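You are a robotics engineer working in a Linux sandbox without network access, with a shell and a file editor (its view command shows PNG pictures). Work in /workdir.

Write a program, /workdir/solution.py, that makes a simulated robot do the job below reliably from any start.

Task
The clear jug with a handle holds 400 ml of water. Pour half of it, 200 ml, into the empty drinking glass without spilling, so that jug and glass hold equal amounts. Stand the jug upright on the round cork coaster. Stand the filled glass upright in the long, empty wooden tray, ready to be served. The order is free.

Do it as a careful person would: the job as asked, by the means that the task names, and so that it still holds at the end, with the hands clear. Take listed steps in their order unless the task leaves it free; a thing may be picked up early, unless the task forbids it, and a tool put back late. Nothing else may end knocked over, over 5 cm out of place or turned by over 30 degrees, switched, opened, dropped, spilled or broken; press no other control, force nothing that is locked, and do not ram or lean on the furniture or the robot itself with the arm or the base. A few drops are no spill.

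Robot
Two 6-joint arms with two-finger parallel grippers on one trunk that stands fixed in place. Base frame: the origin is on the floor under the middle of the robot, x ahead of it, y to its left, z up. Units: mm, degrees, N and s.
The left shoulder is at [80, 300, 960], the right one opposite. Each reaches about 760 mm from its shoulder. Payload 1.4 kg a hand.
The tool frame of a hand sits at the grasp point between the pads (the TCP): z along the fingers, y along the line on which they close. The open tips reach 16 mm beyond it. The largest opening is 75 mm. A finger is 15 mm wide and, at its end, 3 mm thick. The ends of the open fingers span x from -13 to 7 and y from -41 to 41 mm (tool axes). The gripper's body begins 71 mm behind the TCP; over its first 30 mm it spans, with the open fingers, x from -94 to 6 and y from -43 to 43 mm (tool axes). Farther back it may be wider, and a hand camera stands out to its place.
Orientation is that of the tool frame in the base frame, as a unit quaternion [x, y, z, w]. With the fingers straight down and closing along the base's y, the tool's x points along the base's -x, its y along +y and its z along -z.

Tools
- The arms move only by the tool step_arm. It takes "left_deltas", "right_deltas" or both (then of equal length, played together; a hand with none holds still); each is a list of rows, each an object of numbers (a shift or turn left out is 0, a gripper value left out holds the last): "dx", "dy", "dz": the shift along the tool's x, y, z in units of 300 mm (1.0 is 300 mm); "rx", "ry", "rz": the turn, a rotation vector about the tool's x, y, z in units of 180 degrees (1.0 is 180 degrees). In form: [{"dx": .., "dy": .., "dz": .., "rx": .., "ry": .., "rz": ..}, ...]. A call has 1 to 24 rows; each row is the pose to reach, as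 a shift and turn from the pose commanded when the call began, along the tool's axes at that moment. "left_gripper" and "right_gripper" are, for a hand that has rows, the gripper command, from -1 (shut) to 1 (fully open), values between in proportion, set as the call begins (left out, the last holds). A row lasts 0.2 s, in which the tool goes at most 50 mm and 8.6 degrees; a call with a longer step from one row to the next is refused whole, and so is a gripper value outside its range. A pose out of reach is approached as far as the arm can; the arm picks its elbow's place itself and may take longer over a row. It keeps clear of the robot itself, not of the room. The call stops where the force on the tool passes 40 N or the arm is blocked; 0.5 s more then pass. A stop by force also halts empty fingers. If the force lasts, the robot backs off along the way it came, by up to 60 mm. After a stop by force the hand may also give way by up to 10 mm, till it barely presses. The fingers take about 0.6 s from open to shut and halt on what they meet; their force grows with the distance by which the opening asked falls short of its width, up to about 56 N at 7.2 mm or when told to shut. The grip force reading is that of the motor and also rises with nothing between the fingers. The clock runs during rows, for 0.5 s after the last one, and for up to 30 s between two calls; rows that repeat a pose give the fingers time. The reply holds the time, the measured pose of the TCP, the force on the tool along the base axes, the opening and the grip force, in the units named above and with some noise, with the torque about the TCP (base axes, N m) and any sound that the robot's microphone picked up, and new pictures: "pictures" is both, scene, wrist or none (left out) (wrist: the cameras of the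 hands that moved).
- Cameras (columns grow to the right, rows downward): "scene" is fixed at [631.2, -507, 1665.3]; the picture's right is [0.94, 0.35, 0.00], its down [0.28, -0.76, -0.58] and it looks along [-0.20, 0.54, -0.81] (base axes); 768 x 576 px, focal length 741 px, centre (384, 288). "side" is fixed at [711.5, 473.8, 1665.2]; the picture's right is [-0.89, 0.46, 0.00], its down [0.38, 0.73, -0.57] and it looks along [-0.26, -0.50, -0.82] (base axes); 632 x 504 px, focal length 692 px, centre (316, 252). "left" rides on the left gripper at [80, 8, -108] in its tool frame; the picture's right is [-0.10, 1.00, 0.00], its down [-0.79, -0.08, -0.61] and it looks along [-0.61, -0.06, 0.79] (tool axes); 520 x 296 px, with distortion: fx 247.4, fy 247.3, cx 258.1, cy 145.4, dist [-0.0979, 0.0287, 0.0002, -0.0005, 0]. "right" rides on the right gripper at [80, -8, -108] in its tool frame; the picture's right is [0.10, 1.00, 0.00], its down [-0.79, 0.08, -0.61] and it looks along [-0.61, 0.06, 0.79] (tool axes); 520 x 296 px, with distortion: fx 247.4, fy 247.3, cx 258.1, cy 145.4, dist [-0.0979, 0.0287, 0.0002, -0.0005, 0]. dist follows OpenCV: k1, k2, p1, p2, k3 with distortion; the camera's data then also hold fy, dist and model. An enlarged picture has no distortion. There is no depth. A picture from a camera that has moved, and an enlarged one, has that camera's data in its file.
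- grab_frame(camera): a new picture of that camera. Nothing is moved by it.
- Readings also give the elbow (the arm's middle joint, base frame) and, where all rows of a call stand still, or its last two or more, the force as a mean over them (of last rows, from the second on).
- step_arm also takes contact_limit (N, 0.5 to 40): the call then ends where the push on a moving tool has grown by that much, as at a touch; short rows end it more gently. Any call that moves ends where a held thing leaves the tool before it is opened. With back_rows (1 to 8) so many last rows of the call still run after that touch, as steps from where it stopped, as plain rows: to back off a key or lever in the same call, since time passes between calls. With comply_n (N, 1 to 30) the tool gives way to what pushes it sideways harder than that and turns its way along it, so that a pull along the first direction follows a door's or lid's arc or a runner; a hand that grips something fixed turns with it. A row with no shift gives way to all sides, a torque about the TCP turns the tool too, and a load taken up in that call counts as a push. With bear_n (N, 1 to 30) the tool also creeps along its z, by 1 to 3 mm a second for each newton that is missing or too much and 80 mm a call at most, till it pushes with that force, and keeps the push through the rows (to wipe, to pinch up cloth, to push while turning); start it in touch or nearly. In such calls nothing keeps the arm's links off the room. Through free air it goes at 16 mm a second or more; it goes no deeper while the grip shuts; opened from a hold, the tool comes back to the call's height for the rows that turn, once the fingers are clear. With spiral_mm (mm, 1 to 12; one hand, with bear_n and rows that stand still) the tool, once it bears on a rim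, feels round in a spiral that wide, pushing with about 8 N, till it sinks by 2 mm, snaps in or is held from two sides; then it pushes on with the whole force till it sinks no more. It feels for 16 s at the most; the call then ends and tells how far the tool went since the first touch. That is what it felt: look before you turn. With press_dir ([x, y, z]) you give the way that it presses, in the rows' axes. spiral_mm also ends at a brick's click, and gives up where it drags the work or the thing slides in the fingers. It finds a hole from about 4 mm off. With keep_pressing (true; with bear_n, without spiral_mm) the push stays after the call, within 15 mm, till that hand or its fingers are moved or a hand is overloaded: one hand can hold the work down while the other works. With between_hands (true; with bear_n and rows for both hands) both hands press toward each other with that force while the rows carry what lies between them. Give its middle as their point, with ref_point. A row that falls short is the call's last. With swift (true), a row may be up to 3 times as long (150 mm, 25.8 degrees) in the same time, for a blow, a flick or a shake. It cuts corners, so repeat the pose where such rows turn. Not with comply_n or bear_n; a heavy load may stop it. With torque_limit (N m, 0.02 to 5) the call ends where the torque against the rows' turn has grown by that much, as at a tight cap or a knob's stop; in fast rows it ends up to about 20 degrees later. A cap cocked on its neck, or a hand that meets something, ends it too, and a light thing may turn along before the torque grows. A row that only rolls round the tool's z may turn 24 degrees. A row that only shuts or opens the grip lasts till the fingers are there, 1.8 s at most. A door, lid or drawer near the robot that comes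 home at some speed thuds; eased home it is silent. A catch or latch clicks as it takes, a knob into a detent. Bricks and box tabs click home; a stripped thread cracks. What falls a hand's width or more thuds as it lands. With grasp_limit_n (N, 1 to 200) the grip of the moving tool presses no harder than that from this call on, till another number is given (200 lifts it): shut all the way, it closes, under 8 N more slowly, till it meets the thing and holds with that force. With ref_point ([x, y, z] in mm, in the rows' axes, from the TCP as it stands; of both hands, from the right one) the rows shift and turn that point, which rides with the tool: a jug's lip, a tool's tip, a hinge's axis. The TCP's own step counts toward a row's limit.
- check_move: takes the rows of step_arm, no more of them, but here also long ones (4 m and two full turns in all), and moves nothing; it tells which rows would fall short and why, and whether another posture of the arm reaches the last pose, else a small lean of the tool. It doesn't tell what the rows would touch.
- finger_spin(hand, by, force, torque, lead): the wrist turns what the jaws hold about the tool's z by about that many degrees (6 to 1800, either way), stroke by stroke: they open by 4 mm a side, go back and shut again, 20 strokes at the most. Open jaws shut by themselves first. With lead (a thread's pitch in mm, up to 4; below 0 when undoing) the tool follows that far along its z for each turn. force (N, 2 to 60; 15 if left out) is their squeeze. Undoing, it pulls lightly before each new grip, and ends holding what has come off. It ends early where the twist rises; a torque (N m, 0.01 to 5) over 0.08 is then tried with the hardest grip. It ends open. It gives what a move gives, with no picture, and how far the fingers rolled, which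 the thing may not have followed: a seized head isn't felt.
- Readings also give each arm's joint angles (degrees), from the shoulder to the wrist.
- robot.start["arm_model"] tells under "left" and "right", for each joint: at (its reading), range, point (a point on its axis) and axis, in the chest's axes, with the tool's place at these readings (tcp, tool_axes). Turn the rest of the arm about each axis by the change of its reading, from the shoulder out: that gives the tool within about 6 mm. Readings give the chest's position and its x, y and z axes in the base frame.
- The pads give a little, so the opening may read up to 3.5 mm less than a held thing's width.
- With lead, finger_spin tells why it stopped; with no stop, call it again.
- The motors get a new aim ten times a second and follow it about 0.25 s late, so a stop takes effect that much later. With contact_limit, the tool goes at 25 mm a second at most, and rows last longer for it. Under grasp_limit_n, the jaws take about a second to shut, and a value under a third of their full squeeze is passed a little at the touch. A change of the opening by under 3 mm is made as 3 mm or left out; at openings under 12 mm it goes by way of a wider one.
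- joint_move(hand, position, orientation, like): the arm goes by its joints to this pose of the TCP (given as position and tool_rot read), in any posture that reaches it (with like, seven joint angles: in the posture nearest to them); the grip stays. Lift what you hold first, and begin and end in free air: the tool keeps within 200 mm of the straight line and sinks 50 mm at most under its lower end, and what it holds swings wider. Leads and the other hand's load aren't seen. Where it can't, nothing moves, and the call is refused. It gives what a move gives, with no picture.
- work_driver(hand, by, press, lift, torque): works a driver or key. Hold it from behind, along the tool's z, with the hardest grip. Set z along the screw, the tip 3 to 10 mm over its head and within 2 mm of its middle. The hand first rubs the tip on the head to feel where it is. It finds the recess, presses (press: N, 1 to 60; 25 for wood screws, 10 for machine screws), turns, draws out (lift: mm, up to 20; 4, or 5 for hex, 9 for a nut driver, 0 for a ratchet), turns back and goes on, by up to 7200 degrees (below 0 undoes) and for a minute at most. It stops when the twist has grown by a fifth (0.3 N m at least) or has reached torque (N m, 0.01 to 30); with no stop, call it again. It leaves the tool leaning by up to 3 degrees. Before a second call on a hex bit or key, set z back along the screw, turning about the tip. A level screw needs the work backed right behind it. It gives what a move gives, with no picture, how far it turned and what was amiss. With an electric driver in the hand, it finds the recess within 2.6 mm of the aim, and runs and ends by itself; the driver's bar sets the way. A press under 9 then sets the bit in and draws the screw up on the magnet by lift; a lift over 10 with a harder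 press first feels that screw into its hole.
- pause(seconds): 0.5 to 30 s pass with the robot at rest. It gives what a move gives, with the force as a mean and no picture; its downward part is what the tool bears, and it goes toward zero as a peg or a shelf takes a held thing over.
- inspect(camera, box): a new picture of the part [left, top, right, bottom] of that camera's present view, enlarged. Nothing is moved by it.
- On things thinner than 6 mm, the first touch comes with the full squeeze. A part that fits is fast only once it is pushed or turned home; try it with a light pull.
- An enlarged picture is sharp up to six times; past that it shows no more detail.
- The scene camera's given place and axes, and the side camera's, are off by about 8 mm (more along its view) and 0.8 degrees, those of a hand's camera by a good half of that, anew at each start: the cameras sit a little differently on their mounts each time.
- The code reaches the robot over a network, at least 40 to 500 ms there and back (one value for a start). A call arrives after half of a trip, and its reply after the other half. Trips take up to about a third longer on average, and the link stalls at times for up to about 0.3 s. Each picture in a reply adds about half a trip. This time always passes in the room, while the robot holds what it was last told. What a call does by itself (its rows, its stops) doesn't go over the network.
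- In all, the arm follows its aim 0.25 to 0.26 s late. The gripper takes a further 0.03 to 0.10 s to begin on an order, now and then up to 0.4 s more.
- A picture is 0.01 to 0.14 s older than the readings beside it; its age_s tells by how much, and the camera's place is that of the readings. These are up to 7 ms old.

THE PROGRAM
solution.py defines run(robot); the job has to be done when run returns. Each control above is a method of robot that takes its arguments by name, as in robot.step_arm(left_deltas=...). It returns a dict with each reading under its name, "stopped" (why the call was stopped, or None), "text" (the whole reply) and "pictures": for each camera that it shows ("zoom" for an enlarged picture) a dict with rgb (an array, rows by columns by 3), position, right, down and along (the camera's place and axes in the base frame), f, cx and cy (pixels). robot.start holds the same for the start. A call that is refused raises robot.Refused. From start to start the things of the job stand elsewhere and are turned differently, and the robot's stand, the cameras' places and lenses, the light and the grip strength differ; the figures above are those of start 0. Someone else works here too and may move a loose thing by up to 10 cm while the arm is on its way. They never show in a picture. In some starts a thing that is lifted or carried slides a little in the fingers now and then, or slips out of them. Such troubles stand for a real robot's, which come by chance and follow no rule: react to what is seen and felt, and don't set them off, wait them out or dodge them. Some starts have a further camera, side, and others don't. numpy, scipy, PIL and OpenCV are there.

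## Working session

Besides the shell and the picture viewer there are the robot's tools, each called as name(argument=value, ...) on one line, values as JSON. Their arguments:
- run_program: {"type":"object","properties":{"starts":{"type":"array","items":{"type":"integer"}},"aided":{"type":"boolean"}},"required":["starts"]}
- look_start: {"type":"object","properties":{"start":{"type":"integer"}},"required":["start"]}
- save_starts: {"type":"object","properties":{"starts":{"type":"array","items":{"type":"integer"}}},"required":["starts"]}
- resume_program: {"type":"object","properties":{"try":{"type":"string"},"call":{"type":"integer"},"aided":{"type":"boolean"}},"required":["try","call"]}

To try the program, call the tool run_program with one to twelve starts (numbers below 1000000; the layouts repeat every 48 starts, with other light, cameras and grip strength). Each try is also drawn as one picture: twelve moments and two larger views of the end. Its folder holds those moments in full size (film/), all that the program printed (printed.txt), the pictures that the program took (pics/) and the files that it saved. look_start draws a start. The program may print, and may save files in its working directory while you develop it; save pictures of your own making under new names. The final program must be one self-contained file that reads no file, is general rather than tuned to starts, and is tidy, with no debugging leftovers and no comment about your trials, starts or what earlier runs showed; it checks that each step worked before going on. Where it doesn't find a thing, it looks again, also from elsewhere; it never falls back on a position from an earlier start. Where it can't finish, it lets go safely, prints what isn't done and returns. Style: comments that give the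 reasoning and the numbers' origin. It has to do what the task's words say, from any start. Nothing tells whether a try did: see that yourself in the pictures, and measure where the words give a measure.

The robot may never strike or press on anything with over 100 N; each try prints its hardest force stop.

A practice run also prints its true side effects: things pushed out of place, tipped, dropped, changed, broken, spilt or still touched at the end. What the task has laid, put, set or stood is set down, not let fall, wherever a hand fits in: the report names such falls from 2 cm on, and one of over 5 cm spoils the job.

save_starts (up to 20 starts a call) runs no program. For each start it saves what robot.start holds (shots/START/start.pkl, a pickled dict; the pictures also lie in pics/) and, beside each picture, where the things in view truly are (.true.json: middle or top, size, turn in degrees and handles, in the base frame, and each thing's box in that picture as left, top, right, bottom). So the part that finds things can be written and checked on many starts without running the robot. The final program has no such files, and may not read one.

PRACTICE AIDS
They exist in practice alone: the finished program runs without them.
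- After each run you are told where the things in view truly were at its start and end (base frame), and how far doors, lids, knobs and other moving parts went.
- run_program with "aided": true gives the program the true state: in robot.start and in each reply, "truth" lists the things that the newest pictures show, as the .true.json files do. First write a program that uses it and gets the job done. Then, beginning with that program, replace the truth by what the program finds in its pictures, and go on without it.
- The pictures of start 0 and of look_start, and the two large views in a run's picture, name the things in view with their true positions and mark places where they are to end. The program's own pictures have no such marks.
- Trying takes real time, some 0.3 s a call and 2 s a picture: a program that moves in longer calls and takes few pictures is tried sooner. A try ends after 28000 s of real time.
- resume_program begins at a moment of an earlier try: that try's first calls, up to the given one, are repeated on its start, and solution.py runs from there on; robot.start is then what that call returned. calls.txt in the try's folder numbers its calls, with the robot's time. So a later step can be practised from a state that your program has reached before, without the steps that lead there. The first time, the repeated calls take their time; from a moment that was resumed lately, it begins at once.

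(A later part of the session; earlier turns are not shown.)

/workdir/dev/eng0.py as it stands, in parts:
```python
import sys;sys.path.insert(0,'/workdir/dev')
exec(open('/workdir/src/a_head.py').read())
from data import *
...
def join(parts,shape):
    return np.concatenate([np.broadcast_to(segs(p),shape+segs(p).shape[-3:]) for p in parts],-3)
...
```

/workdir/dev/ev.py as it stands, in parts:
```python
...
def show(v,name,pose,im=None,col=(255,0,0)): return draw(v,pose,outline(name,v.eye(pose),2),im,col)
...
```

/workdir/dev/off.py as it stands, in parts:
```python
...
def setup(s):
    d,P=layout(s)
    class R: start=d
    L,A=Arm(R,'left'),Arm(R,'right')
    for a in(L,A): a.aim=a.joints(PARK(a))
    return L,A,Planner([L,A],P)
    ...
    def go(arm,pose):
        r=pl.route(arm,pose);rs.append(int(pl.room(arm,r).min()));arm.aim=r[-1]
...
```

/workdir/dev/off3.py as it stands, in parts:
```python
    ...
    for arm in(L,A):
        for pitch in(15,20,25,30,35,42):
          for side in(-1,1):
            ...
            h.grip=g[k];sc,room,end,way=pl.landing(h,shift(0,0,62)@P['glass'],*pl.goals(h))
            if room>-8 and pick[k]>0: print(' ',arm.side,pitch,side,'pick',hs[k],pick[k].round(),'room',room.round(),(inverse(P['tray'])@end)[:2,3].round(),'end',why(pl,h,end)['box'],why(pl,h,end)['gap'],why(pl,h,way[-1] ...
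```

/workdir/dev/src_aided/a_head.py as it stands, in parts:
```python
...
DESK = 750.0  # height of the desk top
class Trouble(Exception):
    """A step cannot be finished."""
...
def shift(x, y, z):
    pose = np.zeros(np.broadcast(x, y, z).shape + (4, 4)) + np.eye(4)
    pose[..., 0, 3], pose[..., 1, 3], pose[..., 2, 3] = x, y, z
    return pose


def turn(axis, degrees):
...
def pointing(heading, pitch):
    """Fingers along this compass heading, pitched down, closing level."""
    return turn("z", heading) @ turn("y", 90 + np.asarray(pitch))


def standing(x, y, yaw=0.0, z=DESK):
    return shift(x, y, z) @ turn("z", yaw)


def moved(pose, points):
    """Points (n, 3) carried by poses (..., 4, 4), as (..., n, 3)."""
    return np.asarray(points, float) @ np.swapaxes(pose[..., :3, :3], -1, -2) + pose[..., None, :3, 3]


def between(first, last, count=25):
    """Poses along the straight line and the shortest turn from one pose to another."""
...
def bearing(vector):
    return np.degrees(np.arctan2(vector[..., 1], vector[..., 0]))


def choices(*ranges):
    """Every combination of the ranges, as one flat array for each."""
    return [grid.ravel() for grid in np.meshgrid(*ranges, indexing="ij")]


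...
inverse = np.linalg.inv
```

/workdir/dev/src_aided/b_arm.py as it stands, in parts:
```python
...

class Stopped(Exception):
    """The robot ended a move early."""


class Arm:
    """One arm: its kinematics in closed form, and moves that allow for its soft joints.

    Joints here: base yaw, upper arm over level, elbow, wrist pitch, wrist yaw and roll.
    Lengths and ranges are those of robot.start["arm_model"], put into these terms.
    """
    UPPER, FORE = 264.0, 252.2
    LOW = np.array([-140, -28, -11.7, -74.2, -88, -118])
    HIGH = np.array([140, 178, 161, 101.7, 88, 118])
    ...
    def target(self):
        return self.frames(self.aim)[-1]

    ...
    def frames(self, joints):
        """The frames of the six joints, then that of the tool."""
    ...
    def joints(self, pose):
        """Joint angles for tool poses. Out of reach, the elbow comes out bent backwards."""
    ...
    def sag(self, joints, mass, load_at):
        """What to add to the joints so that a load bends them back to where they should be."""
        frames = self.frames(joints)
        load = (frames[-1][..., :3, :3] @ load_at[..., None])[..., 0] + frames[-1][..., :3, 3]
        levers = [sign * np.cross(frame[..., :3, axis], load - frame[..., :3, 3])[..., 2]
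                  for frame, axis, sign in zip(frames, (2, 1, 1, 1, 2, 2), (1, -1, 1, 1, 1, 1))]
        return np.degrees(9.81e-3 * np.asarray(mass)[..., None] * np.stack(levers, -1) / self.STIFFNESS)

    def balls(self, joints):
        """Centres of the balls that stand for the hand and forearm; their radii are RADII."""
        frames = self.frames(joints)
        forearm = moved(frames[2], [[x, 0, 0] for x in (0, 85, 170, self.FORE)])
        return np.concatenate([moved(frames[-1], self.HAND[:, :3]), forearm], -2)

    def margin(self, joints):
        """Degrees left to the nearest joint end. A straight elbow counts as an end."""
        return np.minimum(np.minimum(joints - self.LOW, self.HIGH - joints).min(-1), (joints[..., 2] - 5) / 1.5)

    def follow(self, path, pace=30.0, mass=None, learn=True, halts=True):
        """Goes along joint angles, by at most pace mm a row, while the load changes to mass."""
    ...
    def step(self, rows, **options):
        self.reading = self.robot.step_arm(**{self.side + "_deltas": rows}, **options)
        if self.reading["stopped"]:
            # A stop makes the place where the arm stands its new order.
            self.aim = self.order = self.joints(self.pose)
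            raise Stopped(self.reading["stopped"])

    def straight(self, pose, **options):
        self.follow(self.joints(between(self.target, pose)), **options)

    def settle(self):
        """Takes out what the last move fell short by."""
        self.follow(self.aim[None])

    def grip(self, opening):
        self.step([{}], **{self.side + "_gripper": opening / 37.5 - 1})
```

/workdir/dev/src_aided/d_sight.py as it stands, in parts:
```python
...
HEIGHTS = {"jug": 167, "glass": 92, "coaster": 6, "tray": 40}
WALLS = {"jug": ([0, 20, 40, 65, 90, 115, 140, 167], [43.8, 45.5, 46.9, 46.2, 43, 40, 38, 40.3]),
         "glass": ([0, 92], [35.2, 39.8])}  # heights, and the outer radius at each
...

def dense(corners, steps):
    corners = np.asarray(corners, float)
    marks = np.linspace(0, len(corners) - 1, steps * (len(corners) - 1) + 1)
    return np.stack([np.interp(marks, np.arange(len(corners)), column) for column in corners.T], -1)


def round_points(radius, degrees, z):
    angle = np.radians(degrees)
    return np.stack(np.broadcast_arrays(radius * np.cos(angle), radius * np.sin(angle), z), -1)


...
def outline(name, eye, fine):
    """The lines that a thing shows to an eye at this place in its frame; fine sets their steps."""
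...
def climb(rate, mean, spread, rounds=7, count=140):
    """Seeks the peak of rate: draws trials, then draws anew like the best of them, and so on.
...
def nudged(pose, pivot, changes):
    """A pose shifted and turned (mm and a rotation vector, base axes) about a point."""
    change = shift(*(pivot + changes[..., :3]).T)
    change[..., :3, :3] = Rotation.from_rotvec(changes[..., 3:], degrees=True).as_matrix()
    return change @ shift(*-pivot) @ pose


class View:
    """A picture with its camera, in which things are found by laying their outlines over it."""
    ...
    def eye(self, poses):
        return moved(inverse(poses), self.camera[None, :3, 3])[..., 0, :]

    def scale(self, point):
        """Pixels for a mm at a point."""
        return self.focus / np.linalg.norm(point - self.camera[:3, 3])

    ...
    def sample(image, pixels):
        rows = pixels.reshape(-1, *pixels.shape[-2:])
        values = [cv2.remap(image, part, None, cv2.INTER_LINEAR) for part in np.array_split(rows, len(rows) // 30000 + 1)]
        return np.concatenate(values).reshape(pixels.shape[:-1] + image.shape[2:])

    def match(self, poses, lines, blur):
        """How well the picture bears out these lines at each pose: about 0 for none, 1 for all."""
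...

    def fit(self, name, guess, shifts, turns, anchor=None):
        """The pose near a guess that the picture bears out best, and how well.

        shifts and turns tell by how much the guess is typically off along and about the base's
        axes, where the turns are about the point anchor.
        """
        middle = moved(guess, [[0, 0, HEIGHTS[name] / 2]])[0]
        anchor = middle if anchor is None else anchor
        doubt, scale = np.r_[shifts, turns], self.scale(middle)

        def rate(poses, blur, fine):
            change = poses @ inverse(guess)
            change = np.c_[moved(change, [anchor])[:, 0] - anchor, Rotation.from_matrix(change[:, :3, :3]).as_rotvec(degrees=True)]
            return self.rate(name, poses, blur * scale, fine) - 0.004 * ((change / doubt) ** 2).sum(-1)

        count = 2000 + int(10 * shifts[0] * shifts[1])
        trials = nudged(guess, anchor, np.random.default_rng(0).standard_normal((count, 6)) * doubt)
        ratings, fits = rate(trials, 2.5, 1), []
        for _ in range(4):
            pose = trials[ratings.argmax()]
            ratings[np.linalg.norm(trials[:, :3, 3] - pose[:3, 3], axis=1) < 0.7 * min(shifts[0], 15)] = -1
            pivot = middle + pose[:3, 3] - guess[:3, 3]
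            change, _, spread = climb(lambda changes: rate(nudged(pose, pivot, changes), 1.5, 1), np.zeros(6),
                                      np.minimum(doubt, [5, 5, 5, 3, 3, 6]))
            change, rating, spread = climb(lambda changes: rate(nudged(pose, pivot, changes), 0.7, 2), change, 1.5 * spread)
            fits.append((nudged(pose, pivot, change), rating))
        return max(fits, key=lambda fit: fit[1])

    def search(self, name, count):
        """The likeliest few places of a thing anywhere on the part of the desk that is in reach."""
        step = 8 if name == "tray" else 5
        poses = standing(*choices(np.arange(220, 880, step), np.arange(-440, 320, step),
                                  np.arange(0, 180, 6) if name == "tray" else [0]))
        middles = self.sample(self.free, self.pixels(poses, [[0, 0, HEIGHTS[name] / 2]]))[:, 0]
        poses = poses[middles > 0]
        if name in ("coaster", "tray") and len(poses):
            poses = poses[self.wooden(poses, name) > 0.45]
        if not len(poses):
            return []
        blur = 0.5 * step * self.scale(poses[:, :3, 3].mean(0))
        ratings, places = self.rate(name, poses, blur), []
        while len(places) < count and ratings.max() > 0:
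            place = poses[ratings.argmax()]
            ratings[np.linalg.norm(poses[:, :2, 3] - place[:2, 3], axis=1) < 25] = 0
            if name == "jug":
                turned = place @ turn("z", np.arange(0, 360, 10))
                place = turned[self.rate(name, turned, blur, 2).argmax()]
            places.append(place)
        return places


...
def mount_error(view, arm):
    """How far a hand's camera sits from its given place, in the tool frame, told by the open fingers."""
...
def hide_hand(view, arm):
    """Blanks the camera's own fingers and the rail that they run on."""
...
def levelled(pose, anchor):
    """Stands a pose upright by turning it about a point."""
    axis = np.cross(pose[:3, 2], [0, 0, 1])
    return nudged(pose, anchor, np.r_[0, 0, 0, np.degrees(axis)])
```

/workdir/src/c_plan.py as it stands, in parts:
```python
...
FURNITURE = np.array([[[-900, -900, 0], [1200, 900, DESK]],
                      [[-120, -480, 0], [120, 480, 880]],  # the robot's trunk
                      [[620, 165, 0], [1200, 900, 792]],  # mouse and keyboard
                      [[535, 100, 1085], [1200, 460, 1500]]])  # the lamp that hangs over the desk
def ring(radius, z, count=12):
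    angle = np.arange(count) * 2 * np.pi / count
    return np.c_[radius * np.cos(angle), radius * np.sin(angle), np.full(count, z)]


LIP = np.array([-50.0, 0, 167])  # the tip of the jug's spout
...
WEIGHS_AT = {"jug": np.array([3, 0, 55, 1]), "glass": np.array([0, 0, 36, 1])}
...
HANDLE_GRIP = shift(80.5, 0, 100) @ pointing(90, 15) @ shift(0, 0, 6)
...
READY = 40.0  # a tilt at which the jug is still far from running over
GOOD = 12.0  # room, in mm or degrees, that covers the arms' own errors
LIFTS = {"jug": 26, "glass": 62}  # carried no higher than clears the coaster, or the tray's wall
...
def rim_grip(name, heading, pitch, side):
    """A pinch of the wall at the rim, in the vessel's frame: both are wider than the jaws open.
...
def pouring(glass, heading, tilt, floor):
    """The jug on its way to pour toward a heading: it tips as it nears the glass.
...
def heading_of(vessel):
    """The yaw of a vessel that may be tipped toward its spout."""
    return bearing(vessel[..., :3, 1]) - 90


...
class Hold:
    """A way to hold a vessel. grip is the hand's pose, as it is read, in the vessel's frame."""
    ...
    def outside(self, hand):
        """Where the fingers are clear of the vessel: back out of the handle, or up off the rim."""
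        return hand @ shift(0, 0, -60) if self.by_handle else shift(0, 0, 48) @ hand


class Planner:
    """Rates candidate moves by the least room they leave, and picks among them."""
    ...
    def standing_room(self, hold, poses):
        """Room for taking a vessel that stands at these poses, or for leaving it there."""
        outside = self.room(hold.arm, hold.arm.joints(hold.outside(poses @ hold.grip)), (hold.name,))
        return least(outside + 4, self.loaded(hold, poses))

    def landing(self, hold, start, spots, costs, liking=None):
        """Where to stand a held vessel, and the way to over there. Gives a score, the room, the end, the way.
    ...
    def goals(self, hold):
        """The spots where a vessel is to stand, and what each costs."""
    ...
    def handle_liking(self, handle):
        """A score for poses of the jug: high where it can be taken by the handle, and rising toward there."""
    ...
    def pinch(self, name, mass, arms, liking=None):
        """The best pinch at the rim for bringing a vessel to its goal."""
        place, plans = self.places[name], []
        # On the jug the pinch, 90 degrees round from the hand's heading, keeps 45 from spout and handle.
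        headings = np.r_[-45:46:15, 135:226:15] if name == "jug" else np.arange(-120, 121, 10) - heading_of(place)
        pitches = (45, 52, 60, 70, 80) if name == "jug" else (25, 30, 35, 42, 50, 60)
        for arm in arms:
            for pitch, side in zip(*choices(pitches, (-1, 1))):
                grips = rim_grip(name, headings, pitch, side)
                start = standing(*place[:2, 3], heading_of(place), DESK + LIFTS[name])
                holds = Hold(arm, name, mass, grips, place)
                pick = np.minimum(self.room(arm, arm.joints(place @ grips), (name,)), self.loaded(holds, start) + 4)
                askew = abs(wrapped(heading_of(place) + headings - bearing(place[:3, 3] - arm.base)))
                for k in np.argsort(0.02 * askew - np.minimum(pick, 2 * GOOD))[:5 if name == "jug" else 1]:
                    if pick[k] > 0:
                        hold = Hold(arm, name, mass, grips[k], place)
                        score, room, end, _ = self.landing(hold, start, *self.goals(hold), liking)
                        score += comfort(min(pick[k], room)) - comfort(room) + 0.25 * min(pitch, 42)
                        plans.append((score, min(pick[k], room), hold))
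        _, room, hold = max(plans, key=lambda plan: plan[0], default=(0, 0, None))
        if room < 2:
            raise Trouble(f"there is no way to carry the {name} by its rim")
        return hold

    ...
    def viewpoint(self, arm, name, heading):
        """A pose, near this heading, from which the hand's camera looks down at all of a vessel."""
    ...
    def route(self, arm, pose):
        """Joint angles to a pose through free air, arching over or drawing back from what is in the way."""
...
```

```bash
cd /workdir; python - <<'E'
import pickle,json,numpy as np
np.set_printoptions(precision=0,suppress=True,legacy='1.25')
for s in range(0,36):
    d=pickle.load(open(f'shots/{s}/start.pkl','rb'));T={}
    for c in d['pictures']:
        for t in json.load(open(f'shots/{s}/pics/000_{c}.true.json'))['things']:
            if 'centre' in t or t['name'] not in T: T[t['name']]=t
    g=lambda n,k='centre':np.array(T[n].get(k,T[n].get('top')))[:2] if n in T else None
    print(s,'cam',np.array(d['pictures']['scene']['position']),int('side' in d['pictures']),'lamp',g('desk lamp arm'),'mouse',g('computer mouse'),'tray',g('string tray'),T['string tray']['yaw'])
E
```

```text
0 cam [ 631. -507. 1665.] 1 lamp [677. 355.] mouse [730. 295.] tray [710. 123.] -10.0
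1 cam [ 894. -351. 1562.] 1 lamp [627. 355.] mouse [680. 295.] tray [614.  83.] 4.0
2 cam [ 839. -347. 1654.] 1 lamp [677. 305.] mouse [730. 245.] tray [700.  49.] 109.0
3 cam [ 913. -500. 1578.] 1 lamp [677. 255.] mouse [730. 195.] tray [756. -71.] -92.0
4 cam [1009. -321. 1601.] 1 lamp [727. 305.] mouse [780. 245.] tray [734.  18.] -170.0
5 cam [ 876. -472. 1558.] 1 lamp [627. 355.] mouse [680. 295.] tray [678.  58.] -5.0
6 cam [ 893. -621. 1412.] 1 lamp [677. 305.] mouse [730. 245.] tray [699. -85.] 85.0
7 cam [ 939. -374. 1553.] 1 lamp [677. 355.] mouse [730. 295.] tray [667.  41.] 178.0
8 cam [ 849. -607. 1393.] 1 lamp [677. 305.] mouse [730. 245.] tray [650.   7.] 178.0
9 cam [ -26. -640. 1421.] 1 lamp [627. 355.] mouse [680. 295.] tray [672. -34.] 105.0
10 cam [1041. -477. 1410.] 1 lamp None mouse [780. 395.] tray [771. 129.] -92.0
11 cam [ 455. -710. 1980.] 1 lamp [677. 305.] mouse [730. 245.] tray [752.  29.] -118.0
12 cam [ 214.  440. 1660.] 1 lamp [627. 255.] mouse [680. 195.] tray [691.   0.] -1.0
13 cam [ 913. -553. 1494.] 1 lamp [727. 355.] mouse [780. 295.] tray [742. 140.] 14.0
14 cam [ 864. -519. 1501.] 1 lamp [677. 355.] mouse [730. 295.] tray [700. -17.] -88.0
15 cam [ 783. -495. 1560.] 1 lamp [677. 405.] mouse [730. 345.] tray [672.  70.] 177.0
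16 cam [ 809.  377. 1627.] 1 lamp [627. 355.] mouse [680. 295.] tray [696. 103.] 93.0
17 cam [ 733. -566. 1543.] 1 lamp [677. 305.] mouse [730. 245.] tray [691.  91.] 1.0
18 cam [ 506.  639. 1599.] 1 lamp [627. 355.] mouse [680. 295.] tray [671. -60.] 112.0
19 cam [ 305. -566. 1616.] 1 lamp [677. 305.] mouse [730. 245.] tray [719.  33.] 177.0
20 cam [ 761. -479. 1598.] 1 lamp [627. 305.] mouse [680. 245.] tray [628.  36.] -25.0
21 cam [ 906. -460. 1551.] 1 lamp [677. 305.] mouse [730. 245.] tray [685.  33.] 56.0
22 cam [ 768. -404. 1686.] 1 lamp [677. 305.] mouse [730. 245.] tray [716.  63.] 178.0
23 cam [ 922.  150. 1663.] 1 lamp [627. 305.] mouse [680. 245.] tray [655.  40.] -28.0
24 cam [ 953.  -46. 1660.] 1 lamp [627. 255.] mouse [680. 195.] tray [652.   7.] -19.0
25 cam [ 717. -707. 1493.] 1 lamp [727. 305.] mouse [780. 245.] tray [756. -88.] 104.0
26 cam [ 977.  274. 1700.] 1 lamp [677. 255.] mouse [730. 195.] tray [ 738. -111.] 108.0
27 cam [ 434. -672. 1672.] 1 lamp [627. 255.] mouse [680. 195.] tray [632.  15.] 92.0
28 cam [1002. -549. 1475.] 1 lamp [677. 255.] mouse [730. 195.] tray [757. -27.] -67.0
29 cam [ 871. -302. 1670.] 1 lamp [627. 455.] mouse [680. 395.] tray [687. 135.] -131.0
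30 cam [ 985.  136. 1559.] 1 lamp None mouse None tray [ 638. -102.] -13.0
31 cam [ 769. -739. 1604.] 1 lamp [677. 255.] mouse [730. 195.] tray [ 714. -139.] -100.0
32 cam [  99.  -74. 1779.] 1 lamp [627. 355.] mouse [680. 295.] tray [640. 102.] -163.0
33 cam [ 898. -266. 1656.] 1 lamp [627. 305.] mouse [680. 245.] tray [686.  40.] 64.0
34 cam [ 980. -388. 1528.] 1 lamp [677. 305.] mouse [730. 245.] tray [675.  38.] -31.0
35 cam [ 703. -412. 1654.] 1 lamp [627. 355.] mouse [680. 295.] tray [631.  14.] -13.0
```

```bash
cd /workdir; python - <<'E'
p='src/c_plan.py';s=open(p).read()
s=s.replace("[[620, 165, 0], [1200, 900, 792]],  # mouse and keyboard","[[620, 165, 0], [1200, 900, 775]],  # keyboard and mouse")
s=s.replace("(25, 30, 35, 42, 50, 60)","(20, 23, 26, 30, 35, 42, 50)")
s=s.replace("+ 0.25 * min(pitch, 42)","+ 0.25 * min(pitch, 42) + 1.5 * min(pitch, 26)")
open(p,'w').write(s)

p='src/b_arm.py';s=open(p).read()
s=s.replace('''class Stopped(Exception):
    """The robot ended a move early."""


''','')
s=s.replace('''            # A stop makes the place where the arm stands its new order.
            self.aim = self.order = self.joints(self.pose)
            raise Stopped(self.reading["stopped"])
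''','''            reason = self.reading["stopped"]
            self.regain()
            raise Trouble(f"the {self.side} arm stopped: {reason}")

    def regain(self):
        """A stop drops the motors' order for one that isn't told. This gives them a known one again."""
        self.reading = self.robot.pause(seconds=0.5)
        self.mass *= self.opening > SHUT
        self.aim, self.bias = self.joints(self.pose), np.zeros(6)
        self.order = self.aim + self.sag(self.aim, self.mass, self.load_at)
        if self.mass:
            pose = self.frames(self.order)[-1]
            self.reading = self.robot.joint_move(
                hand=self.side, position=pose[:3, 3].tolist(), like=self.reading[self.side + "_joint angles"],
                orientation=Rotation.from_matrix(pose[:3, :3]).as_quat().tolist())
''')
s=s.replace('''    def grip(self, opening):''','''    def relax(self):
        """Orders the arm to where it stands, so that it doesn't spring when the fingers let go."""
        self.bias = np.zeros(6)
        self.follow(self.joints(self.pose)[None], mass=0.0, learn=False)

    def grip(self, opening):''')
s=s.replace('''class Arm:''','''SHUT = 2.0  # empty fingers read less than this; the thinnest wall, 2.5 mm and curved, reads over 4


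class Arm:''')
open(p,'w').write(s)

p='src/d_sight.py';s=open(p).read()
s=s.replace('''def dense(corners''','''THICK = 2.5  # the walls
FLOORS = {"jug": 5.0, "glass": 10.0}


def volume(name, level):
    """The ml that stand in a vessel up to this height."""
    z = np.linspace(FLOORS[name], level, 50)
    return np.pi * np.mean((np.interp(z, *WALLS[name]) - THICK) ** 2) * (level - FLOORS[name]) / 1000


def around(name, pose, pad):
    """Points that enclose a thing with a border."""
    radius = {"jug": 75, "glass": 40, "coaster": 50, "tray": 135}[name] + pad
    return moved(pose, np.vstack([ring(radius, -pad / 2), ring(radius, HEIGHTS[name] + pad / 2)]))


def dense(corners''',1)
s=s.replace('''    def fit(self, name, guess, shifts, turns, anchor=None):
        """The pose near a guess that the picture bears out best, and how well.

        shifts and turns tell by how much the guess is typically off along and about the base's
        axes, where the turns are about the point anchor.
        """''','''    def fit(self, name, guess, aside, up, tilt, anchor=None):
        """The pose near a guess that the picture bears out best, and how well.

        aside, up and tilt tell by how much the guess is typically off, where it tilts about the
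        point anchor.
        """''')
s=s.replace("doubt, scale = np.r_[shifts, turns], self.scale(middle)",'doubt = np.array([aside, aside, up, tilt, tilt, 6 if name in ("jug", "tray") else 0.01])\n        scale = self.scale(middle)')
s=s.replace("count = 2000 + int(10 * shifts[0] * shifts[1])","count = 1500 + int(10 * aside ** 2)")
s=s.replace("< 0.7 * min(shifts[0], 15)] = -1","< 0.7 * min(aside, 15)] = -1")
s=s.replace('''            fits.append((nudged(pose, pivot, change), rating))
        return max(fits, key=lambda fit: fit[1])
''','''            fits.append((nudged(pose, pivot, change), rating, pivot + change[:3], spread))
        pose, _, pivot, spread = max(fits, key=lambda fit: fit[1])
        change, rating, _ = climb(lambda changes: rate(nudged(pose, pivot, changes), 0.7, 2), np.zeros(6), 3 * spread, 10)
        return nudged(pose, pivot, change), rating

    def water(self, name, pose):
        """Heights in an upright vessel, and how clearly the edge of the water shows at each."""
        z = np.arange(14, HEIGHTS[name] - 7, 0.25)[:, None]
        radius, toward = np.interp(z, *WALLS[name]) - THICK, bearing(self.eye(pose))
        arcs = [round_points(radius, toward + np.linspace(*ends, 40), z) for ends in ((-70, 70), (100, 260))]
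        return z[:, 0], np.mean([self.match(pose, [arc], 0.5 * self.scale(pose[:3, 3])) for arc in arcs], 0)

    def blank(self, name, pose):
        """Hides the lines of a thing, so that they aren't taken for another's."""
        for line in outline(name, self.eye(pose), 2):
            width = round(5 * self.scale(pose[:3, 3]))
            cv2.polylines(self.free, [self.pixels(pose, line).round().astype(np.int32)], False, 0, max(width, 2))
        self.fields = {}
''')
s=s.replace('''    def search(self, name, count):
        """The likeliest few places of a thing anywhere on the part of the desk that is in reach."""''','''    def search(self, name, count, near=None):
        """The likeliest few places of a thing on the part of the desk that is in reach, or near a place."""''')
s=s.replace('''        middles = self.sample(self.free''','''        if near is not None:
            poses = poses[distance(poses, near) < 140]
        middles = self.sample(self.free''')
s=s.replace('''            ratings[np.linalg.norm(poses[:, :2, 3] - place[:2, 3], axis=1) < 25] = 0
            if name == "jug":
                turned = place @ turn("z", np.arange(0, 360, 10))
                place = turned[self.rate(name, turned, blur, 2).argmax()]
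            places.append(place)
        return places
''','''            ratings[distance(poses, place) < 25] = 0
            places.append(self.spun(name, place))
        return places

    def spun(self, name, place):
        """The jug at this place, turned to where handle and spout show. Other things as they are."""
        if name != "jug":
            return place
        turned = place @ turn("z", np.arange(0, 360, 5))
        return turned[self.rate(name, turned, 2 * self.scale(place[:3, 3]), 2).argmax()]
''')
s+='''


class Eyes:
    """The cameras. The fixed ones keep track of all things; those on the hands look closely."""

    # Ratings from which a thing counts as seen by a fixed camera; look-alikes stay below.
    SEEN = {"coaster": 0.45, "tray": 0.45, "jug": 0.38, "glass": 0.38}

    def __init__(self, robot, arms):
        self.robot, self.lenses = robot, robot.start["pictures"]
        self.mounts = {arm: inverse(arm.pose) @ View(self.lenses[arm.side]).camera for arm in arms}
        self.mount_errors = {arm: (np.zeros(3), 0.0) for arm in arms}
        # A fixed camera's errors come to much the same shift all over the desk, of up to 30 mm.
        self.offsets = {camera: np.zeros(3) for camera in ("scene", "side") if camera in self.lenses}
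        self.matched = 0  # things by which the side camera has been matched to the scene camera

    def picture(self, camera, pose, points):
        """An enlarged picture of the part of the view that holds these points, or of all of it."""
        lens = self.lenses[camera]
        size = lens["rgb"].shape[1::-1]
        box = np.array([(0, 0), size])
        if points is not None:
            local = moved(inverse(pose), points)
            rays = local[:, :2] / local[:, 2:].clip(20)
            squares, (k1, k2) = (rays ** 2).sum(1, keepdims=True).clip(0, 2), lens.get("dist", (0, 0))[:2]
            pixels = [lens["cx"], lens["cy"]] + lens["f"] * rays * (1 + k1 * squares + k2 * squares ** 2)
            part = np.clip([pixels.min(0), pixels.max(0)], 0, size)
            box = part if (part[1] - part[0]).min() > 30 else box
        return self.robot.inspect(camera=camera, box=box.astype(int).ravel().tolist())["pictures"]["zoom"]

    def fixed(self, camera, points=None):
        offset = self.offsets[camera]
        return View(self.picture(camera, View(self.lenses[camera], offset).camera, points), offset)

    def hand(self, arm, points=None):
        picture = self.picture(arm.side, arm.pose @ self.mounts[arm], points)
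        view = View(picture, arm.pose[:3, :3] @ self.mount_errors[arm][0])
        hide_hand(view, arm)
        return view

    def calibrate(self, arm):
        """Finds how the hand's camera sits; dark fingers show poorly on the desk, so the best try is kept."""
        if self.mount_errors[arm][1] < 0.8 and arm.opening > 70:
            found = mount_error(View(self.picture(arm.side, None, None)), arm)
            self.mount_errors[arm] = max(found, self.mount_errors[arm], key=lambda error: error[1])

    def spot(self, camera, wide, name, last, anywhere, jug):
        """A thing's place by one fixed camera, and its rating. jug is a pose not to take for the glass."""
        def fit(view, guess):
            if name == "glass" and jug is not None:
                view.blank("jug", jug)
            pose, rating = view.fit(name, guess, 4, 4, 0.5)
            ray = pose[:3, 3] - view.camera[:3, 3]
            foot = pose[:3, 3] + ray * (guess[2, 3] - pose[2, 3]) / ray[2]
            return standing(foot[0], foot[1], heading_of(pose), guess[2, 3]), rating

        fits = [] if last is None else [fit(wide, last)]
        if fits and fits[0][1] > 1.2 * self.SEEN[name]:
            return fits[0]
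        fits += [fit(wide, guess) for guess in wide.search(name, 5, None if anywhere else last)]
        fits.sort(key=lambda fit: -fit[1])
        if name in ("jug", "glass"):
            # Fine lines only tell a vessel from its look-alikes for sure in an enlarged picture.
            likely, fits = fits, []
            for guess, rating in likely:
                if rating > 0.65 * likely[0][1] and len(fits) < 3 and all(distance(guess, pose) > 15 for pose, _ in fits):
                    view = self.fixed(camera, around(name, guess, 25))
                    fits.append(fit(view, view.spun(name, guess)))
                    if fits[-1][1] > 1.4 * self.SEEN[name]:
                        break
        return max(fits, key=lambda fit: fit[1], default=(None, 0))

    def survey(self, places, names, anywhere, jug=None):
        """The places of those things that the fixed cameras see, looked for where they last stood first."""
        wides, found = {}, {}
        for name in names:
            last, sights = places.get(name), []
            for camera in self.offsets:
                if camera not in wides:
                    wides[camera] = self.fixed(camera)
                wides[camera].camera[:3, 3] = self.lenses[camera]["position"] + self.offsets[camera]
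                pose, rating = self.spot(camera, wides[camera], name, last, anywhere, found.get("jug", jug))
                if rating > self.SEEN[name]:
                    sights.append((pose, rating))
                    if last is not None and distance(pose, last) < STILL:
                        sights = sights[-1:]
                        break
            if len(sights) == 2 and distance(sights[0][0], sights[1][0]) < 60:
                self.matched += 1
                self.offsets["side"] += (sights[0][0] - sights.pop()[0])[:3, 3] / self.matched
            if sights:
                found[name] = max(sights, key=lambda sight: sight[1])[0]
        return found

    def held(self, hold):
        """Where the fixed cameras see a held vessel, or None."""
        expected, sights = hold.pose, []
        for camera in self.offsets:
            view = self.fixed(camera, around(hold.name, expected, 35))
            sights.append(view.fit(hold.name, expected, 9, 6, 6 if hold.name == "jug" else 3, hold.arm.pose[:3, 3]))
            if sights[-1][1] > 0.4:
                break
        pose, rating = max(sights, key=lambda sight: sight[1])
        return pose if rating > 0.28 else None
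'''
s=s.replace('THICK = 2.5','STILL = 12.0  # two sights of a thing that hasn\'t moved agree to within this\nTHICK = 2.5')
open(p,'w').write(s)

p='src/a_head.py';s=open(p).read()
s=s.replace('''def choices(''','''def distance(first, last):
    """How far apart two poses are, seen from above."""
    return np.linalg.norm((first - last)[..., :2, 3], axis=-1)


def choices(''')
open(p,'w').write(s)
E
cat > src/e_job.py <<'E'


# ---------------------------------------------------------------- the job

THINGS = ("coaster", "tray", "jug", "glass")
EMPTY = {"jug": 0.32, "glass": 0.22}  # kg, from how far they bend the arm
STATED = 400.0  # ml in the jug, by the task


class Job:
    def __init__(self, robot):
        self.robot = robot
        self.arms = self.left, self.right = Arm(robot, "left"), Arm(robot, "right")
        self.eyes = Eyes(robot, self.arms)
        self.places = {}  # the things that stand on the desk
        self.plan = Planner(self.arms, self.places)
        self.hold = None  # set while fingers are at a vessel
        self.fills = []  # measures of what the jug held at first
        self.poured = 0.0
        self.shared = False

    def mass(self, name):
        return EMPTY[name] + (STATED - self.poured if name == "jug" else self.poured) / 1000

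    # ------------------------------------------------------------ looking

    def travel(self, arm, pose):
        arm.follow(self.plan.route(arm, pose), pace=40)

    def park(self, arm):
        """Out to the side, where the arm hides nothing from the cameras and leaves room to the other."""
        pose = shift(230, 520 * arm.sign, 1000) @ pointing(50 * arm.sign, 60)
        if distance(arm.target, pose) > 1:
            self.travel(arm, pose)
            arm.grip(75)

    def track(self):
        """Follows the standing things by the fixed cameras, and tells which have been moved."""
        jug = self.hold.pose if self.hold and self.hold.name == "jug" else self.places.get("jug")
        found = self.eyes.survey(self.places, [name for name in self.uncovered() if name in self.places], False, jug)
        shifted = [name for name, place in found.items() if distance(place, self.places[name]) > STILL]
        self.places.update({name: found[name] for name in shifted})
        return shifted

    def uncovered(self):
        """The things that can be seen well: not the coaster when the jug stands or hangs over it."""
        jug = self.hold.pose if self.hold and self.hold.name == "jug" else self.places.get("jug")
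        covered = jug is not None and "coaster" in self.places and distance(jug, self.places["coaster"]) < 50
        return THINGS[covered:]

    def survey(self):
        """Finds all things anew; a hand goes to look for what the fixed cameras don't see."""
        names = self.uncovered()
        found = self.eyes.survey(self.places, names, True)
        self.places.update(found)
        for name in self.uncovered():
            if name not in found:
                self.seek(name)
        for name, rest, thickness in (("jug", "coaster", 6), ("glass", "tray", 4)):
            self.places[name][2, 3] = DESK + thickness * (self.off_goal(name) < 40)

    def seek(self, name):
        """Looks over the desk from several sides, with the hand well above all that stands there."""
        for arm, x, y, heading in ((self.right, 300, -120, 0), (self.left, 300, 120, -10), (self.right, 330, -330, 45),
                                   (self.left, 330, 330, -50), (self.right, 430, -60, 10), (self.left, 240, 0, -30)):
            self.travel(arm, shift(x, y, 985) @ pointing(heading, 80))
            self.eyes.calibrate(arm)
            found = self.eyes.survey(self.places, [name], True, self.places.get("jug"))
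            view = self.eyes.hand(arm)
            for guess in [] if found else view.search(name, 4):
                place, _, rating = self.locate(arm, name, guess, 15)
                if rating > 0.45 and (name != "glass" or distance(place, self.places["jug"]) > 70):
                    found[name] = standing(*place[:2, 3], heading_of(place))
                    break
            self.places.update(found)
            self.park(arm)
            if found:
                return
        raise Trouble(f"the {name} is not to be seen standing anywhere")

    def locate(self, arm, name, guess, doubt):
        """A standing thing by a hand's camera: its place, the tilted pose that it shows in, and the rating.

        The hand is truly turned some degrees from its reading, so the thing seems to lean. Standing
        it upright about the fingertips takes that error out.
        """
        self.view = self.eyes.hand(arm, around(name, guess, 1.5 * doubt))
        seen, rating = self.view.fit(name, guess, doubt, 7, 3, arm.pose[:3, 3])
        return levelled(seen, arm.pose[:3, 3]), seen, rating

    def confirm(self, name, place):
        """Checks that nothing has been moved, and lets a hand's close look correct the fixed cameras."""
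        shifted = self.track()
        error = np.r_[(place - self.places[name])[:2, 3], 0]
        if shifted or np.linalg.norm(self.eyes.offsets["scene"] + error) > 50:
            raise Trouble(f"the {(shifted or [name])[0]} has been moved")
        for offset in self.eyes.offsets.values():
            offset += 0.7 * error
        for other in self.places:
            self.places[other] = shift(*0.7 * error) @ self.places[other]

    def off_goal(self, name):
        """How far the jug is from the coaster's middle, or the glass from the room that it has in the tray."""
        if name == "jug":
            return distance(self.places["jug"], self.places["coaster"])
        local = (inverse(self.places["tray"]) @ self.places["glass"])[:2, 3]
        return np.linalg.norm((abs(local) - [86, 26]).clip(0))

    # ------------------------------------------------------------ taking and standing

    def take(self, hold):
        """Looks at a vessel from afar, then from just outside the grip, and takes it up."""
        arm, name = hold.arm, hold.name
        self.travel(arm, self.plan.viewpoint(arm, name, bearing((self.places[name] @ hold.grip)[:3, 2])))
        self.eyes.calibrate(arm)
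        place, seen, rating = self.locate(arm, name, self.places[name], 18)
        if rating < 0.35:
            raise Trouble(f"the {name} is not where it was")
        if name == "jug" and not self.poured:
            self.measure_fill(seen)
        self.confirm(name, place)
        if hold.by_handle and self.plan.standing_room(hold, self.places[name]) < 0.3 * GOOD:
            raise Trouble("the handle is out of reach")
        # Jaws that stand this wide pass the bar or the wall with some 10 or 20 mm to spare.
        arm.grip(32 if hold.by_handle else 44)
        hand = self.places[name] @ hold.grip
        self.travel(arm, hold.outside(hand))
        self.hold = hold
        for _ in range(4):
            arm.settle()
            place, seen, rating = self.locate(arm, name, place, 9)
            if rating < 0.18:
                raise Trouble(f"the {name} is not before the hand")
            hand = place @ hold.grip
            hand[:3, :3] = (seen @ hold.grip)[:3, :3]
            miss = np.linalg.norm((hold.outside(hand) - arm.pose)[:3, 3])
            if miss < 7:
                break
            if miss > 40:
                raise Trouble(f"the {name} has been moved")
            arm.straight(hold.outside(hand), pace=15)
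        else:
            raise Trouble(f"the hand doesn't come to rest before the {name}")
        self.confirm(name, place)
        self.inside = True
        arm.straight(hand, pace=8)
        arm.settle()
        arm.grip(0)
        if not (10 < arm.opening < 21 if hold.by_handle else SHUT < arm.opening < 22):
            raise Trouble(f"the fingers missed the {name}")
        hold.grip, hold.home = inverse(place) @ hand, self.places.pop(name)
        arm.load_at = (inverse(hold.grip) @ WEIGHS_AT[name])[:3]
        lift = arm.joints(between(arm.target, shift(0, 0, DESK + LIFTS[name] + 4 - hold.home[2, 3]) @ arm.target))
        arm.follow(np.vstack([[arm.aim] * 9, lift]), pace=8, learn=False, halts=False,
                   mass=np.r_[np.linspace(0, hold.mass, 9), np.full(len(lift), hold.mass)])

    def sight(self):
        """Corrects the grip by how the held vessel truly hangs; it sags and slides in the fingers."""
        pose = self.eyes.held(self.hold)
        if pose is not None:
            self.hold.grip = inverse(pose) @ self.hold.arm.pose

    def deliver(self, liking=None):
        """Carries the held vessel to its goal, or back home if there's no way, and stands it there."""
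        hold, arm = self.hold, self.hold.arm
        self.track()
        for _ in range(3):
            spots, costs = self.plan.goals(hold)
            start = arm.target @ inverse(hold.grip)
            _, room, end, way = self.plan.landing(hold, start, np.vstack([spots, hold.home[:3, 3]]), np.r_[costs, 45], liking)
            arm.follow(arm.joints(np.vstack([between(start, way[0], 5), way]) @ hold.grip), pace=20, halts=False)
            if not self.track():
                break
        hover = way[-1]
        for count in range(4):
            self.sight()
            foot = np.linalg.norm((hold.pose - hover)[:2, 3])
            if count and foot < 5 and hold.pose[2, 2] > np.cos(np.radians(4)):
                break
            if hold.name == "jug":
                hover = shift(0, 0, 18) @ end
            arm.straight(hover @ hold.grip, pace=12)
            arm.settle()
        self.lower(end)

    def lower(self, end):
        """Stands the held vessel down. The soft arm is eased of its load, so it presses with a few newtons."""
        hold, arm = self.hold, self.hold.arm
        down = arm.joints(between(arm.target, shift(0, 0, -3) @ end @ hold.grip))
        arm.follow(np.vstack([down, [down[-1]] * 9]), pace=6, learn=False, halts=False,
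                   mass=np.r_[np.full(len(down), arm.mass), np.linspace(arm.mass, 0, 9)])
        self.places[hold.name] = standing(*hold.pose[:2, 3], heading_of(hold.pose), end[2, 3])
        self.withdraw()

    def withdraw(self):
        """Opens the fingers and draws them clear of the vessel."""
        hold, arm = self.hold, self.hold.arm
        if self.inside:
            arm.relax()
            arm.grip(32 if hold.by_handle else 44)
            arm.straight(hold.outside(arm.target), pace=10)
        self.hold, self.inside = None, False
        arm.straight(shift(0, 0, 90) @ arm.target @ turn("y", 15) if hold.by_handle else shift(0, 0, 15) @ arm.target)

    def clear(self):
        """Ends whatever the hands are at, safely, and takes them out of the way."""
        hold = self.hold
        if hold and hold.arm.mass and hold.arm.opening > SHUT:
            self.park(self.left if hold.arm is self.right else self.right)
            self.deliver()
        elif hold:
            self.places.setdefault(hold.name, standing(*hold.pose[:2, 3], heading_of(hold.pose)))
            self.withdraw()
        for arm in self.arms:
            self.park(arm)

    # ------------------------------------------------------------ pouring

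    def measure_fill(self, seen):
        heights, clarity = self.view.water("jug", seen)
        clarity[(heights < 50) | (heights > 95)] = 0
        if clarity.max() > 0.35:
            self.fills.append(volume("jug", heights[clarity.argmax()]))

    def watching(self, points):
        """A picture by the left hand, whose camera is set right by the glass that stands before it."""
        view = self.eyes.hand(self.left, points)
        view.camera = self.righting @ view.camera
        return view

    def mouth(self):
        """Corrects the grip by where the left hand sees the jug's mouth. Tells if it saw it."""
        expected, glass = self.hold.pose, self.places["glass"]
        lip = moved(expected, [LIP])[0]
        view = self.watching(np.vstack([moved(expected, np.vstack([ring(65, 185), ring(55, 80)])), around("glass", glass, 0)]))
        pose, rating = view.fit("jug", expected, 11, 11, 5, lip)
        if rating > 0.3:
            self.hold.grip = inverse(pose) @ self.right.pose
        return rating > 0.3

    def level(self):
        """The ml in the glass, or None where no edge of water shows, and the time of the picture."""
        glass = self.places["glass"]
        view = self.watching(around("glass", glass, 12))
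        if view.rate("glass", glass, 0.7 * view.scale(glass[:3, 3]), 2) < 0.2:
            raise Trouble("the glass has been moved")
        heights, clarity = view.water("glass", glass)
        amounts = np.array([volume("glass", height) for height in heights])
        clarity[(amounts < self.poured - 15) | (amounts > self.poured + 110)] = 0
        return amounts[clarity.argmax()] if clarity.max() > 0.3 else None

    def tip(self, heading, floor, first, last, pace, learn=False):
        poses = pouring(self.places["glass"], heading, np.linspace(first, last, 12), floor)
        self.hold.mass = self.mass("jug")
        self.right.follow(self.right.joints(poses @ self.hold.grip), pace=pace, mass=self.hold.mass, learn=learn)

    def aim(self, heading, floor, tilt):
        """Brings the lip to its place over the glass, at a tilt at which nothing runs yet."""
        goal = pouring(self.places["glass"], heading, tilt, floor)
        for _ in range(4):
            self.right.straight(goal @ self.hold.grip, pace=12)
            if not self.mouth():
                raise Trouble("the jug's mouth is not to be seen")
            miss = (moved(self.hold.pose, [LIP]) - moved(goal, [LIP]))[0]
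            if np.linalg.norm(miss) < (7 if tilt > 50 else 12):
                return
        if np.linalg.norm(miss) > 14:
            raise Trouble("the lip doesn't come to rest over the glass")

    def fill(self, heading, floor):
        """Tips the jug by little steps while the left hand watches the water rise in the glass."""
        goal = 0.5 * STATED
        if not self.mouth():
            raise Trouble("the jug's mouth is not to be seen")
        for tilt in (READY + 6, 56):
            self.aim(heading, floor, tilt)
        try:
            last, then = self.poured, self.now()
            while tilt < 88:
                amount, now = self.level(), self.now()
                self.poured = self.poured if amount is None else amount
                rate, left = (self.poured - last) / (now - then), goal - self.poured
                last, then = self.poured, now
                if left < 1 + 1.0 * rate:
                    break
                if amount is None and tilt > 71 + self.poured / 18:
                    raise Trouble("the water in the glass is not to be seen")
                wanted = np.clip(left / 6, 2.5, 12)
                step = 2.0 if tilt < 62 else np.clip(0.35 * (wanted - rate) / wanted + 0.06 * wanted, 0, 1) * (rate < 1.3 * wanted)
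                if step:
                    self.tip(heading, floor, tilt, tilt + step, 12)
                    tilt += step
                else:
                    self.robot.pause(seconds=0.5)
        finally:
            self.tip(heading, floor, tilt, READY, 40)
        self.robot.pause(seconds=2)
        self.poured = self.level() or self.poured
        self.shared = self.poured > goal - 8

    def now(self):
        return self.eyes.clock

    def pour(self, hold):
        arm = self.right
        self.take(hold)
        self.sight()
        self.track()
        heading, floor = self.plan.pour(hold)
        watch = self.plan.watch(self.left, hold, heading, floor)
        start = arm.target @ inverse(hold.grip)
        raised = standing(*start[:2, 3], heading_of(start), floor)
        ready = pouring(self.places["glass"], heading, READY, floor)
        arm.follow(arm.joints(np.vstack([between(start, raised, 5), between(raised, ready)]) @ hold.grip), pace=20, halts=False)
        self.travel(self.left, watch)
        self.eyes.calibrate(self.left)
        glass = self.places["glass"]
        place, seen, rating = self.locate(self.left, "glass", glass, 15)
        if rating < 0.35 or distance(place, glass) > 35 or self.track():
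            raise Trouble("the glass has been moved")
        self.righting = glass @ inverse(seen)
        self.fill(heading, floor)
        self.park(self.left)
        self.deliver()

    # ------------------------------------------------------------ the whole

    def undone(self):
        undone = [] if self.shared else ["the water is not shared"]
        if len(self.places) < len(THINGS):
            return undone + ["jug and glass are not known to stand where they should"]
        return (undone + ["the jug is not on the coaster"] * int(self.off_goal("jug") > 18)
                + ["the glass is not in the tray"] * int(self.off_goal("glass") > 10))

    def advance(self):
        """Does the next thing that is to do."""
        jug = self.places["jug"]
        handle = Hold(self.right, "jug", self.mass("jug"), HANDLE_GRIP, jug, by_handle=True)
        if not self.shared and self.plan.standing_room(handle, jug) > 0.8 * GOOD:
            self.pour(handle)
        elif not self.shared or self.off_goal("jug") > 18:
            liking = None if self.shared else self.plan.handle_liking(handle)
            self.take(self.plan.pinch("jug", self.mass("jug"), [self.right], liking))
            self.deliver(liking)
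        else:
            self.take(self.plan.pinch("glass", self.mass("glass"), self.arms))
            self.deliver()


def run(robot):
    job = Job(robot)
    job.inside = False
    for arm in job.arms:
        arm.straight(shift(*arm.target[:2, 3], 990) @ pointing(bearing(arm.target[:3, 3] - arm.base), 70))
    for _ in range(10):
        try:
            job.clear()
            job.survey()
            if not job.undone():
                print(f"Done: the glass holds {job.poured:.0f} ml.")
                return
            job.advance()
        except (Trouble, robot.Refused) as trouble:
            print(f"Trouble: {trouble}.")
    job.clear()
    print("Not done: " + "; ".join(job.undone()) + ".")
E
python - <<'E'
p='/workdir/src/d_sight.py';s=open(p).read()
s=s.replace('''        return self.robot.inspect(camera=camera, box=box.astype(int).ravel().tolist())["pictures"]["zoom"]''','''        reply = self.robot.inspect(camera=camera, box=box.astype(int).ravel().tolist())
        self.clock = reply["clock"]
        return reply["pictures"]["zoom"]''')
open(p,'w').write(s)
import pickle
d=pickle.load(open('/workdir/shots/1/start.pkl','rb'));print([k for k in d]);print({k:v for k,v in d['pictures']['left'].items() if k!='rgb'});print(d['left_joint angles'] if 'left_joint angles' in d else '')
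e=pickle.load(open('/workdir/runs/022_start1/shot010.pkl','rb'));print({k:v for k,v in e['pic'].items() if k!='rgb'})
E
grep -n "clock" dev/*.py | head -5; cd dev; python off.py | grep -E "^(10|13|28|3|11|25|2|16) "
```

```text
['stopped', 'text', 'clock', 'left_position', 'left_tool_rot', 'left_wrist_force', 'left_ft_torque', 'left_opening', 'left_gripper_force', 'left_joint angles', 'left_elbow', 'right_position', 'right_tool_rot', 'right_wrist_force', 'right_ft_torque', 'right_opening', 'right_gripper_force', 'right_joint angles', 'right_elbow', 'chest position', 'chest axes', 'pictures', 'arm_model']
{'position': array([317.6, 310.4, 994.1]), 'right': array([0.0944, 0.9955, 0.0078]), 'down': array([ 0.7851, -0.0793,  0.6143]), 'along': array([ 0.6121, -0.0519, -0.789 ]), 'f': 247.4, 'cx': 258.1, 'cy': 145.4, 'fy': 247.3, 'dist': array([-0.0979,  0.0287,  0.0002, -0.0005,  0.    ]), 'model': 'radial', 'age_s': 0.047}
[-0.3, 26.7, 0.0, 93.1, 60.0, 90.4, -0.2]
{'position': array([ 893.8, -350.8, 1562. ]), 'right': array([0.5899, 0.8075, 0.    ]), 'down': array([ 0.5927, -0.433 , -0.6791]), 'along': array([-0.5484,  0.4006, -0.734 ]), 'f': 2003.0, 'cx': 597.8, 'cy': 314.5, 'age_s': 0.024}
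dev/e4.py:13:        t=st['clock'];c0=A.cmd.copy();m0=A.T.copy();r=A.go(T,n=n,mm=99,deg=99,mass=mass,learn=learn);cnt[0]+=1
2 h-530 [p52 r26 lift26 sw-60] h23 pour 93 42 r19 back r16 lift42 sw60 serve l p23 r12 lift62 sw40 [0 0] routes [8, 15, 18] t4
3 h-131 [p45 r26 lift26 sw170] h22 pour 75 42 r18 back r20 lift42 sw80 serve r p26 r10 lift62 sw10 [60  0] routes [3, 3, 8] t5
10 h-516 [p45 r30 lift26 sw-110] h23 pour 99 42 r18 back r23 lift42 sw40 TROUBLE there is no way to carry the glass by its rim routes [8, 14, 17] t3
11 h-109 [p52 r25 lift26 sw-60] h22 pour 87 42 r17 back r19 lift42 sw50 serve r p26 r11 lift62 sw-40 [72  0] routes [8, 17, 18] t4
13 h-462 [p45 r24 lift26 sw110] h17 pour 90 42 r18 back r23 lift42 sw-20 serve l p20 r11 lift62 sw50 [-72 -12] routes [8, 14, 19] t3
16 h-531 [p52 r32 lift26 sw-60] h18 pour 90 42 r14 back r18 lift42 sw70 serve l p23 r13 lift62 sw20 [-48   0] routes [8, 17, 18] t4
25 h-481 [p60 r17 lift26 sw-130] h20 pour 81 42 r17 back r23 lift42 sw60 serve r p26 r10 lift62 sw-40 [ 0 12] routes [8, 10, 14] t2
28 h-55 [p45 r33 lift26 sw130] h21 pour 75 42 r17 back r20 lift42 sw70 serve r p20 r7 lift62 sw30 [  0 -12] routes [3, 3, 8] t3
```

```bash
cd /workdir/dev; sed -i 's/room>-8 and/room>-25 and/; s/for pitch in(15,20,25,30,35,42)/for pitch in(20,23,26,30)/' off3.py; python off3.py 10 | cut -c1-260; python - <<'E'
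from off import *
L,A,pl=setup(10);P=pl.places
for pitch in(20,26,32):
  for side in(-1,1):
    for al in(-72,-36,0,36,72):
      best=[]
      for yaw in range(-60,41,10):
        g=rim_grip('glass',0,pitch,side);e=standing(*moved(P['tray'],[[al,-12,0]])[0,:2],yaw,812);j=L.joints(e@g);b=L.balls(j)
        best.append((L.margin(j).round(),yaw,[(np.linalg.norm(b-b.clip(*x),axis=-1)-Arm.RADII).min().round() for x in FURNITURE[2:]],e[:2,3].round()))
      if al in(-72,0,72): print(pitch,side,al,max(best,key=lambda b:b[0]))
E
```

```text
10 {'jug': (556.0, -33.0, 78.0), 'glass': (399.0, 128.0, 0.0), 'coaster': (434.0, -113.0, -1.0), 'tray': (771.0, 129.0, -92.0)}
  left 20 -1 pick -90 18.0 room -22.0 [60.  0.] end [22.0, 156.0, 81.0, 72.0] 38.0 {'m': -14.0, 'mo': -15.0, 'sag': 13.0, 'box': [78.0, 162.0, 104.0, 16.0], 'gap': 88.0, 'j': array([-23.,  -1., -16.,  36.,  13.,  -5.])}
  left 20 1 pick -80 18.0 room -22.0 [48.  0.] end [22.0, 170.0, -3.0, 71.0] 30.0 {'m': -17.0, 'mo': -18.0, 'sag': 14.0, 'box': [77.0, 176.0, 52.0, 15.0], 'gap': 64.0, 'j': array([-11.,  -3., -21.,  39., -18.,   7.])}
  left 23 -1 pick -80 26.0 room -21.0 [ 72. -12.] end [29.0, 155.0, 94.0, 63.0] 38.0 {'m': -16.0, 'mo': -16.0, 'sag': 15.0, 'box': [85.0, 160.0, 117.0, 9.0], 'gap': 93.0, 'j': array([-25.,  -1., -18.,  41.,  14.,  -6.])}
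20 -1 -72 (27.0, -20, [55.0, 13.0], array([762., 201.]))
20 -1 0 (22.0, -30, [55.0, 13.0], array([759., 129.]))
20 -1 72 (12.0, -30, [81.0, 14.0], array([756.,  57.]))
20 1 -72 (26.0, 0, [55.0, 13.0], array([762., 201.]))
20 1 0 (22.0, 0, [55.0, 13.0], array([759., 129.]))
20 1 72 (11.0, -10, [67.0, 13.0], array([756.,  57.]))
26 -1 -72 (19.0, -20, [70.0, -8.0], array([762., 201.]))
26 -1 0 (13.0, -30, [70.0, -8.0], array([759., 129.]))
26 -1 72 (-10.0, -40, [77.0, -8.0], array([756.,  57.]))
26 1 -72 (19.0, 10, [70.0, -9.0], array([762., 201.]))
26 1 0 (13.0, 0, [70.0, -8.0], array([759., 129.]))
26 1 72 (-10.0, -10, [78.0, -6.0], array([756.,  57.]))
32 -1 -72 (4.0, -20, [86.0, -28.0], array([762., 201.]))
32 -1 0 (-11.0, -30, [84.0, -26.0], array([759., 129.]))
32 -1 72 (-27.0, -30, [100.0, -17.0], array([756.,  57.]))
32 1 -72 (4.0, 10, [86.0, -28.0], array([762., 201.]))
32 1 0 (-11.0, 0, [84.0, -26.0], array([759., 129.]))
32 1 72 (-27.0, 0, [101.0, -19.0], array([756.,  57.]))
```

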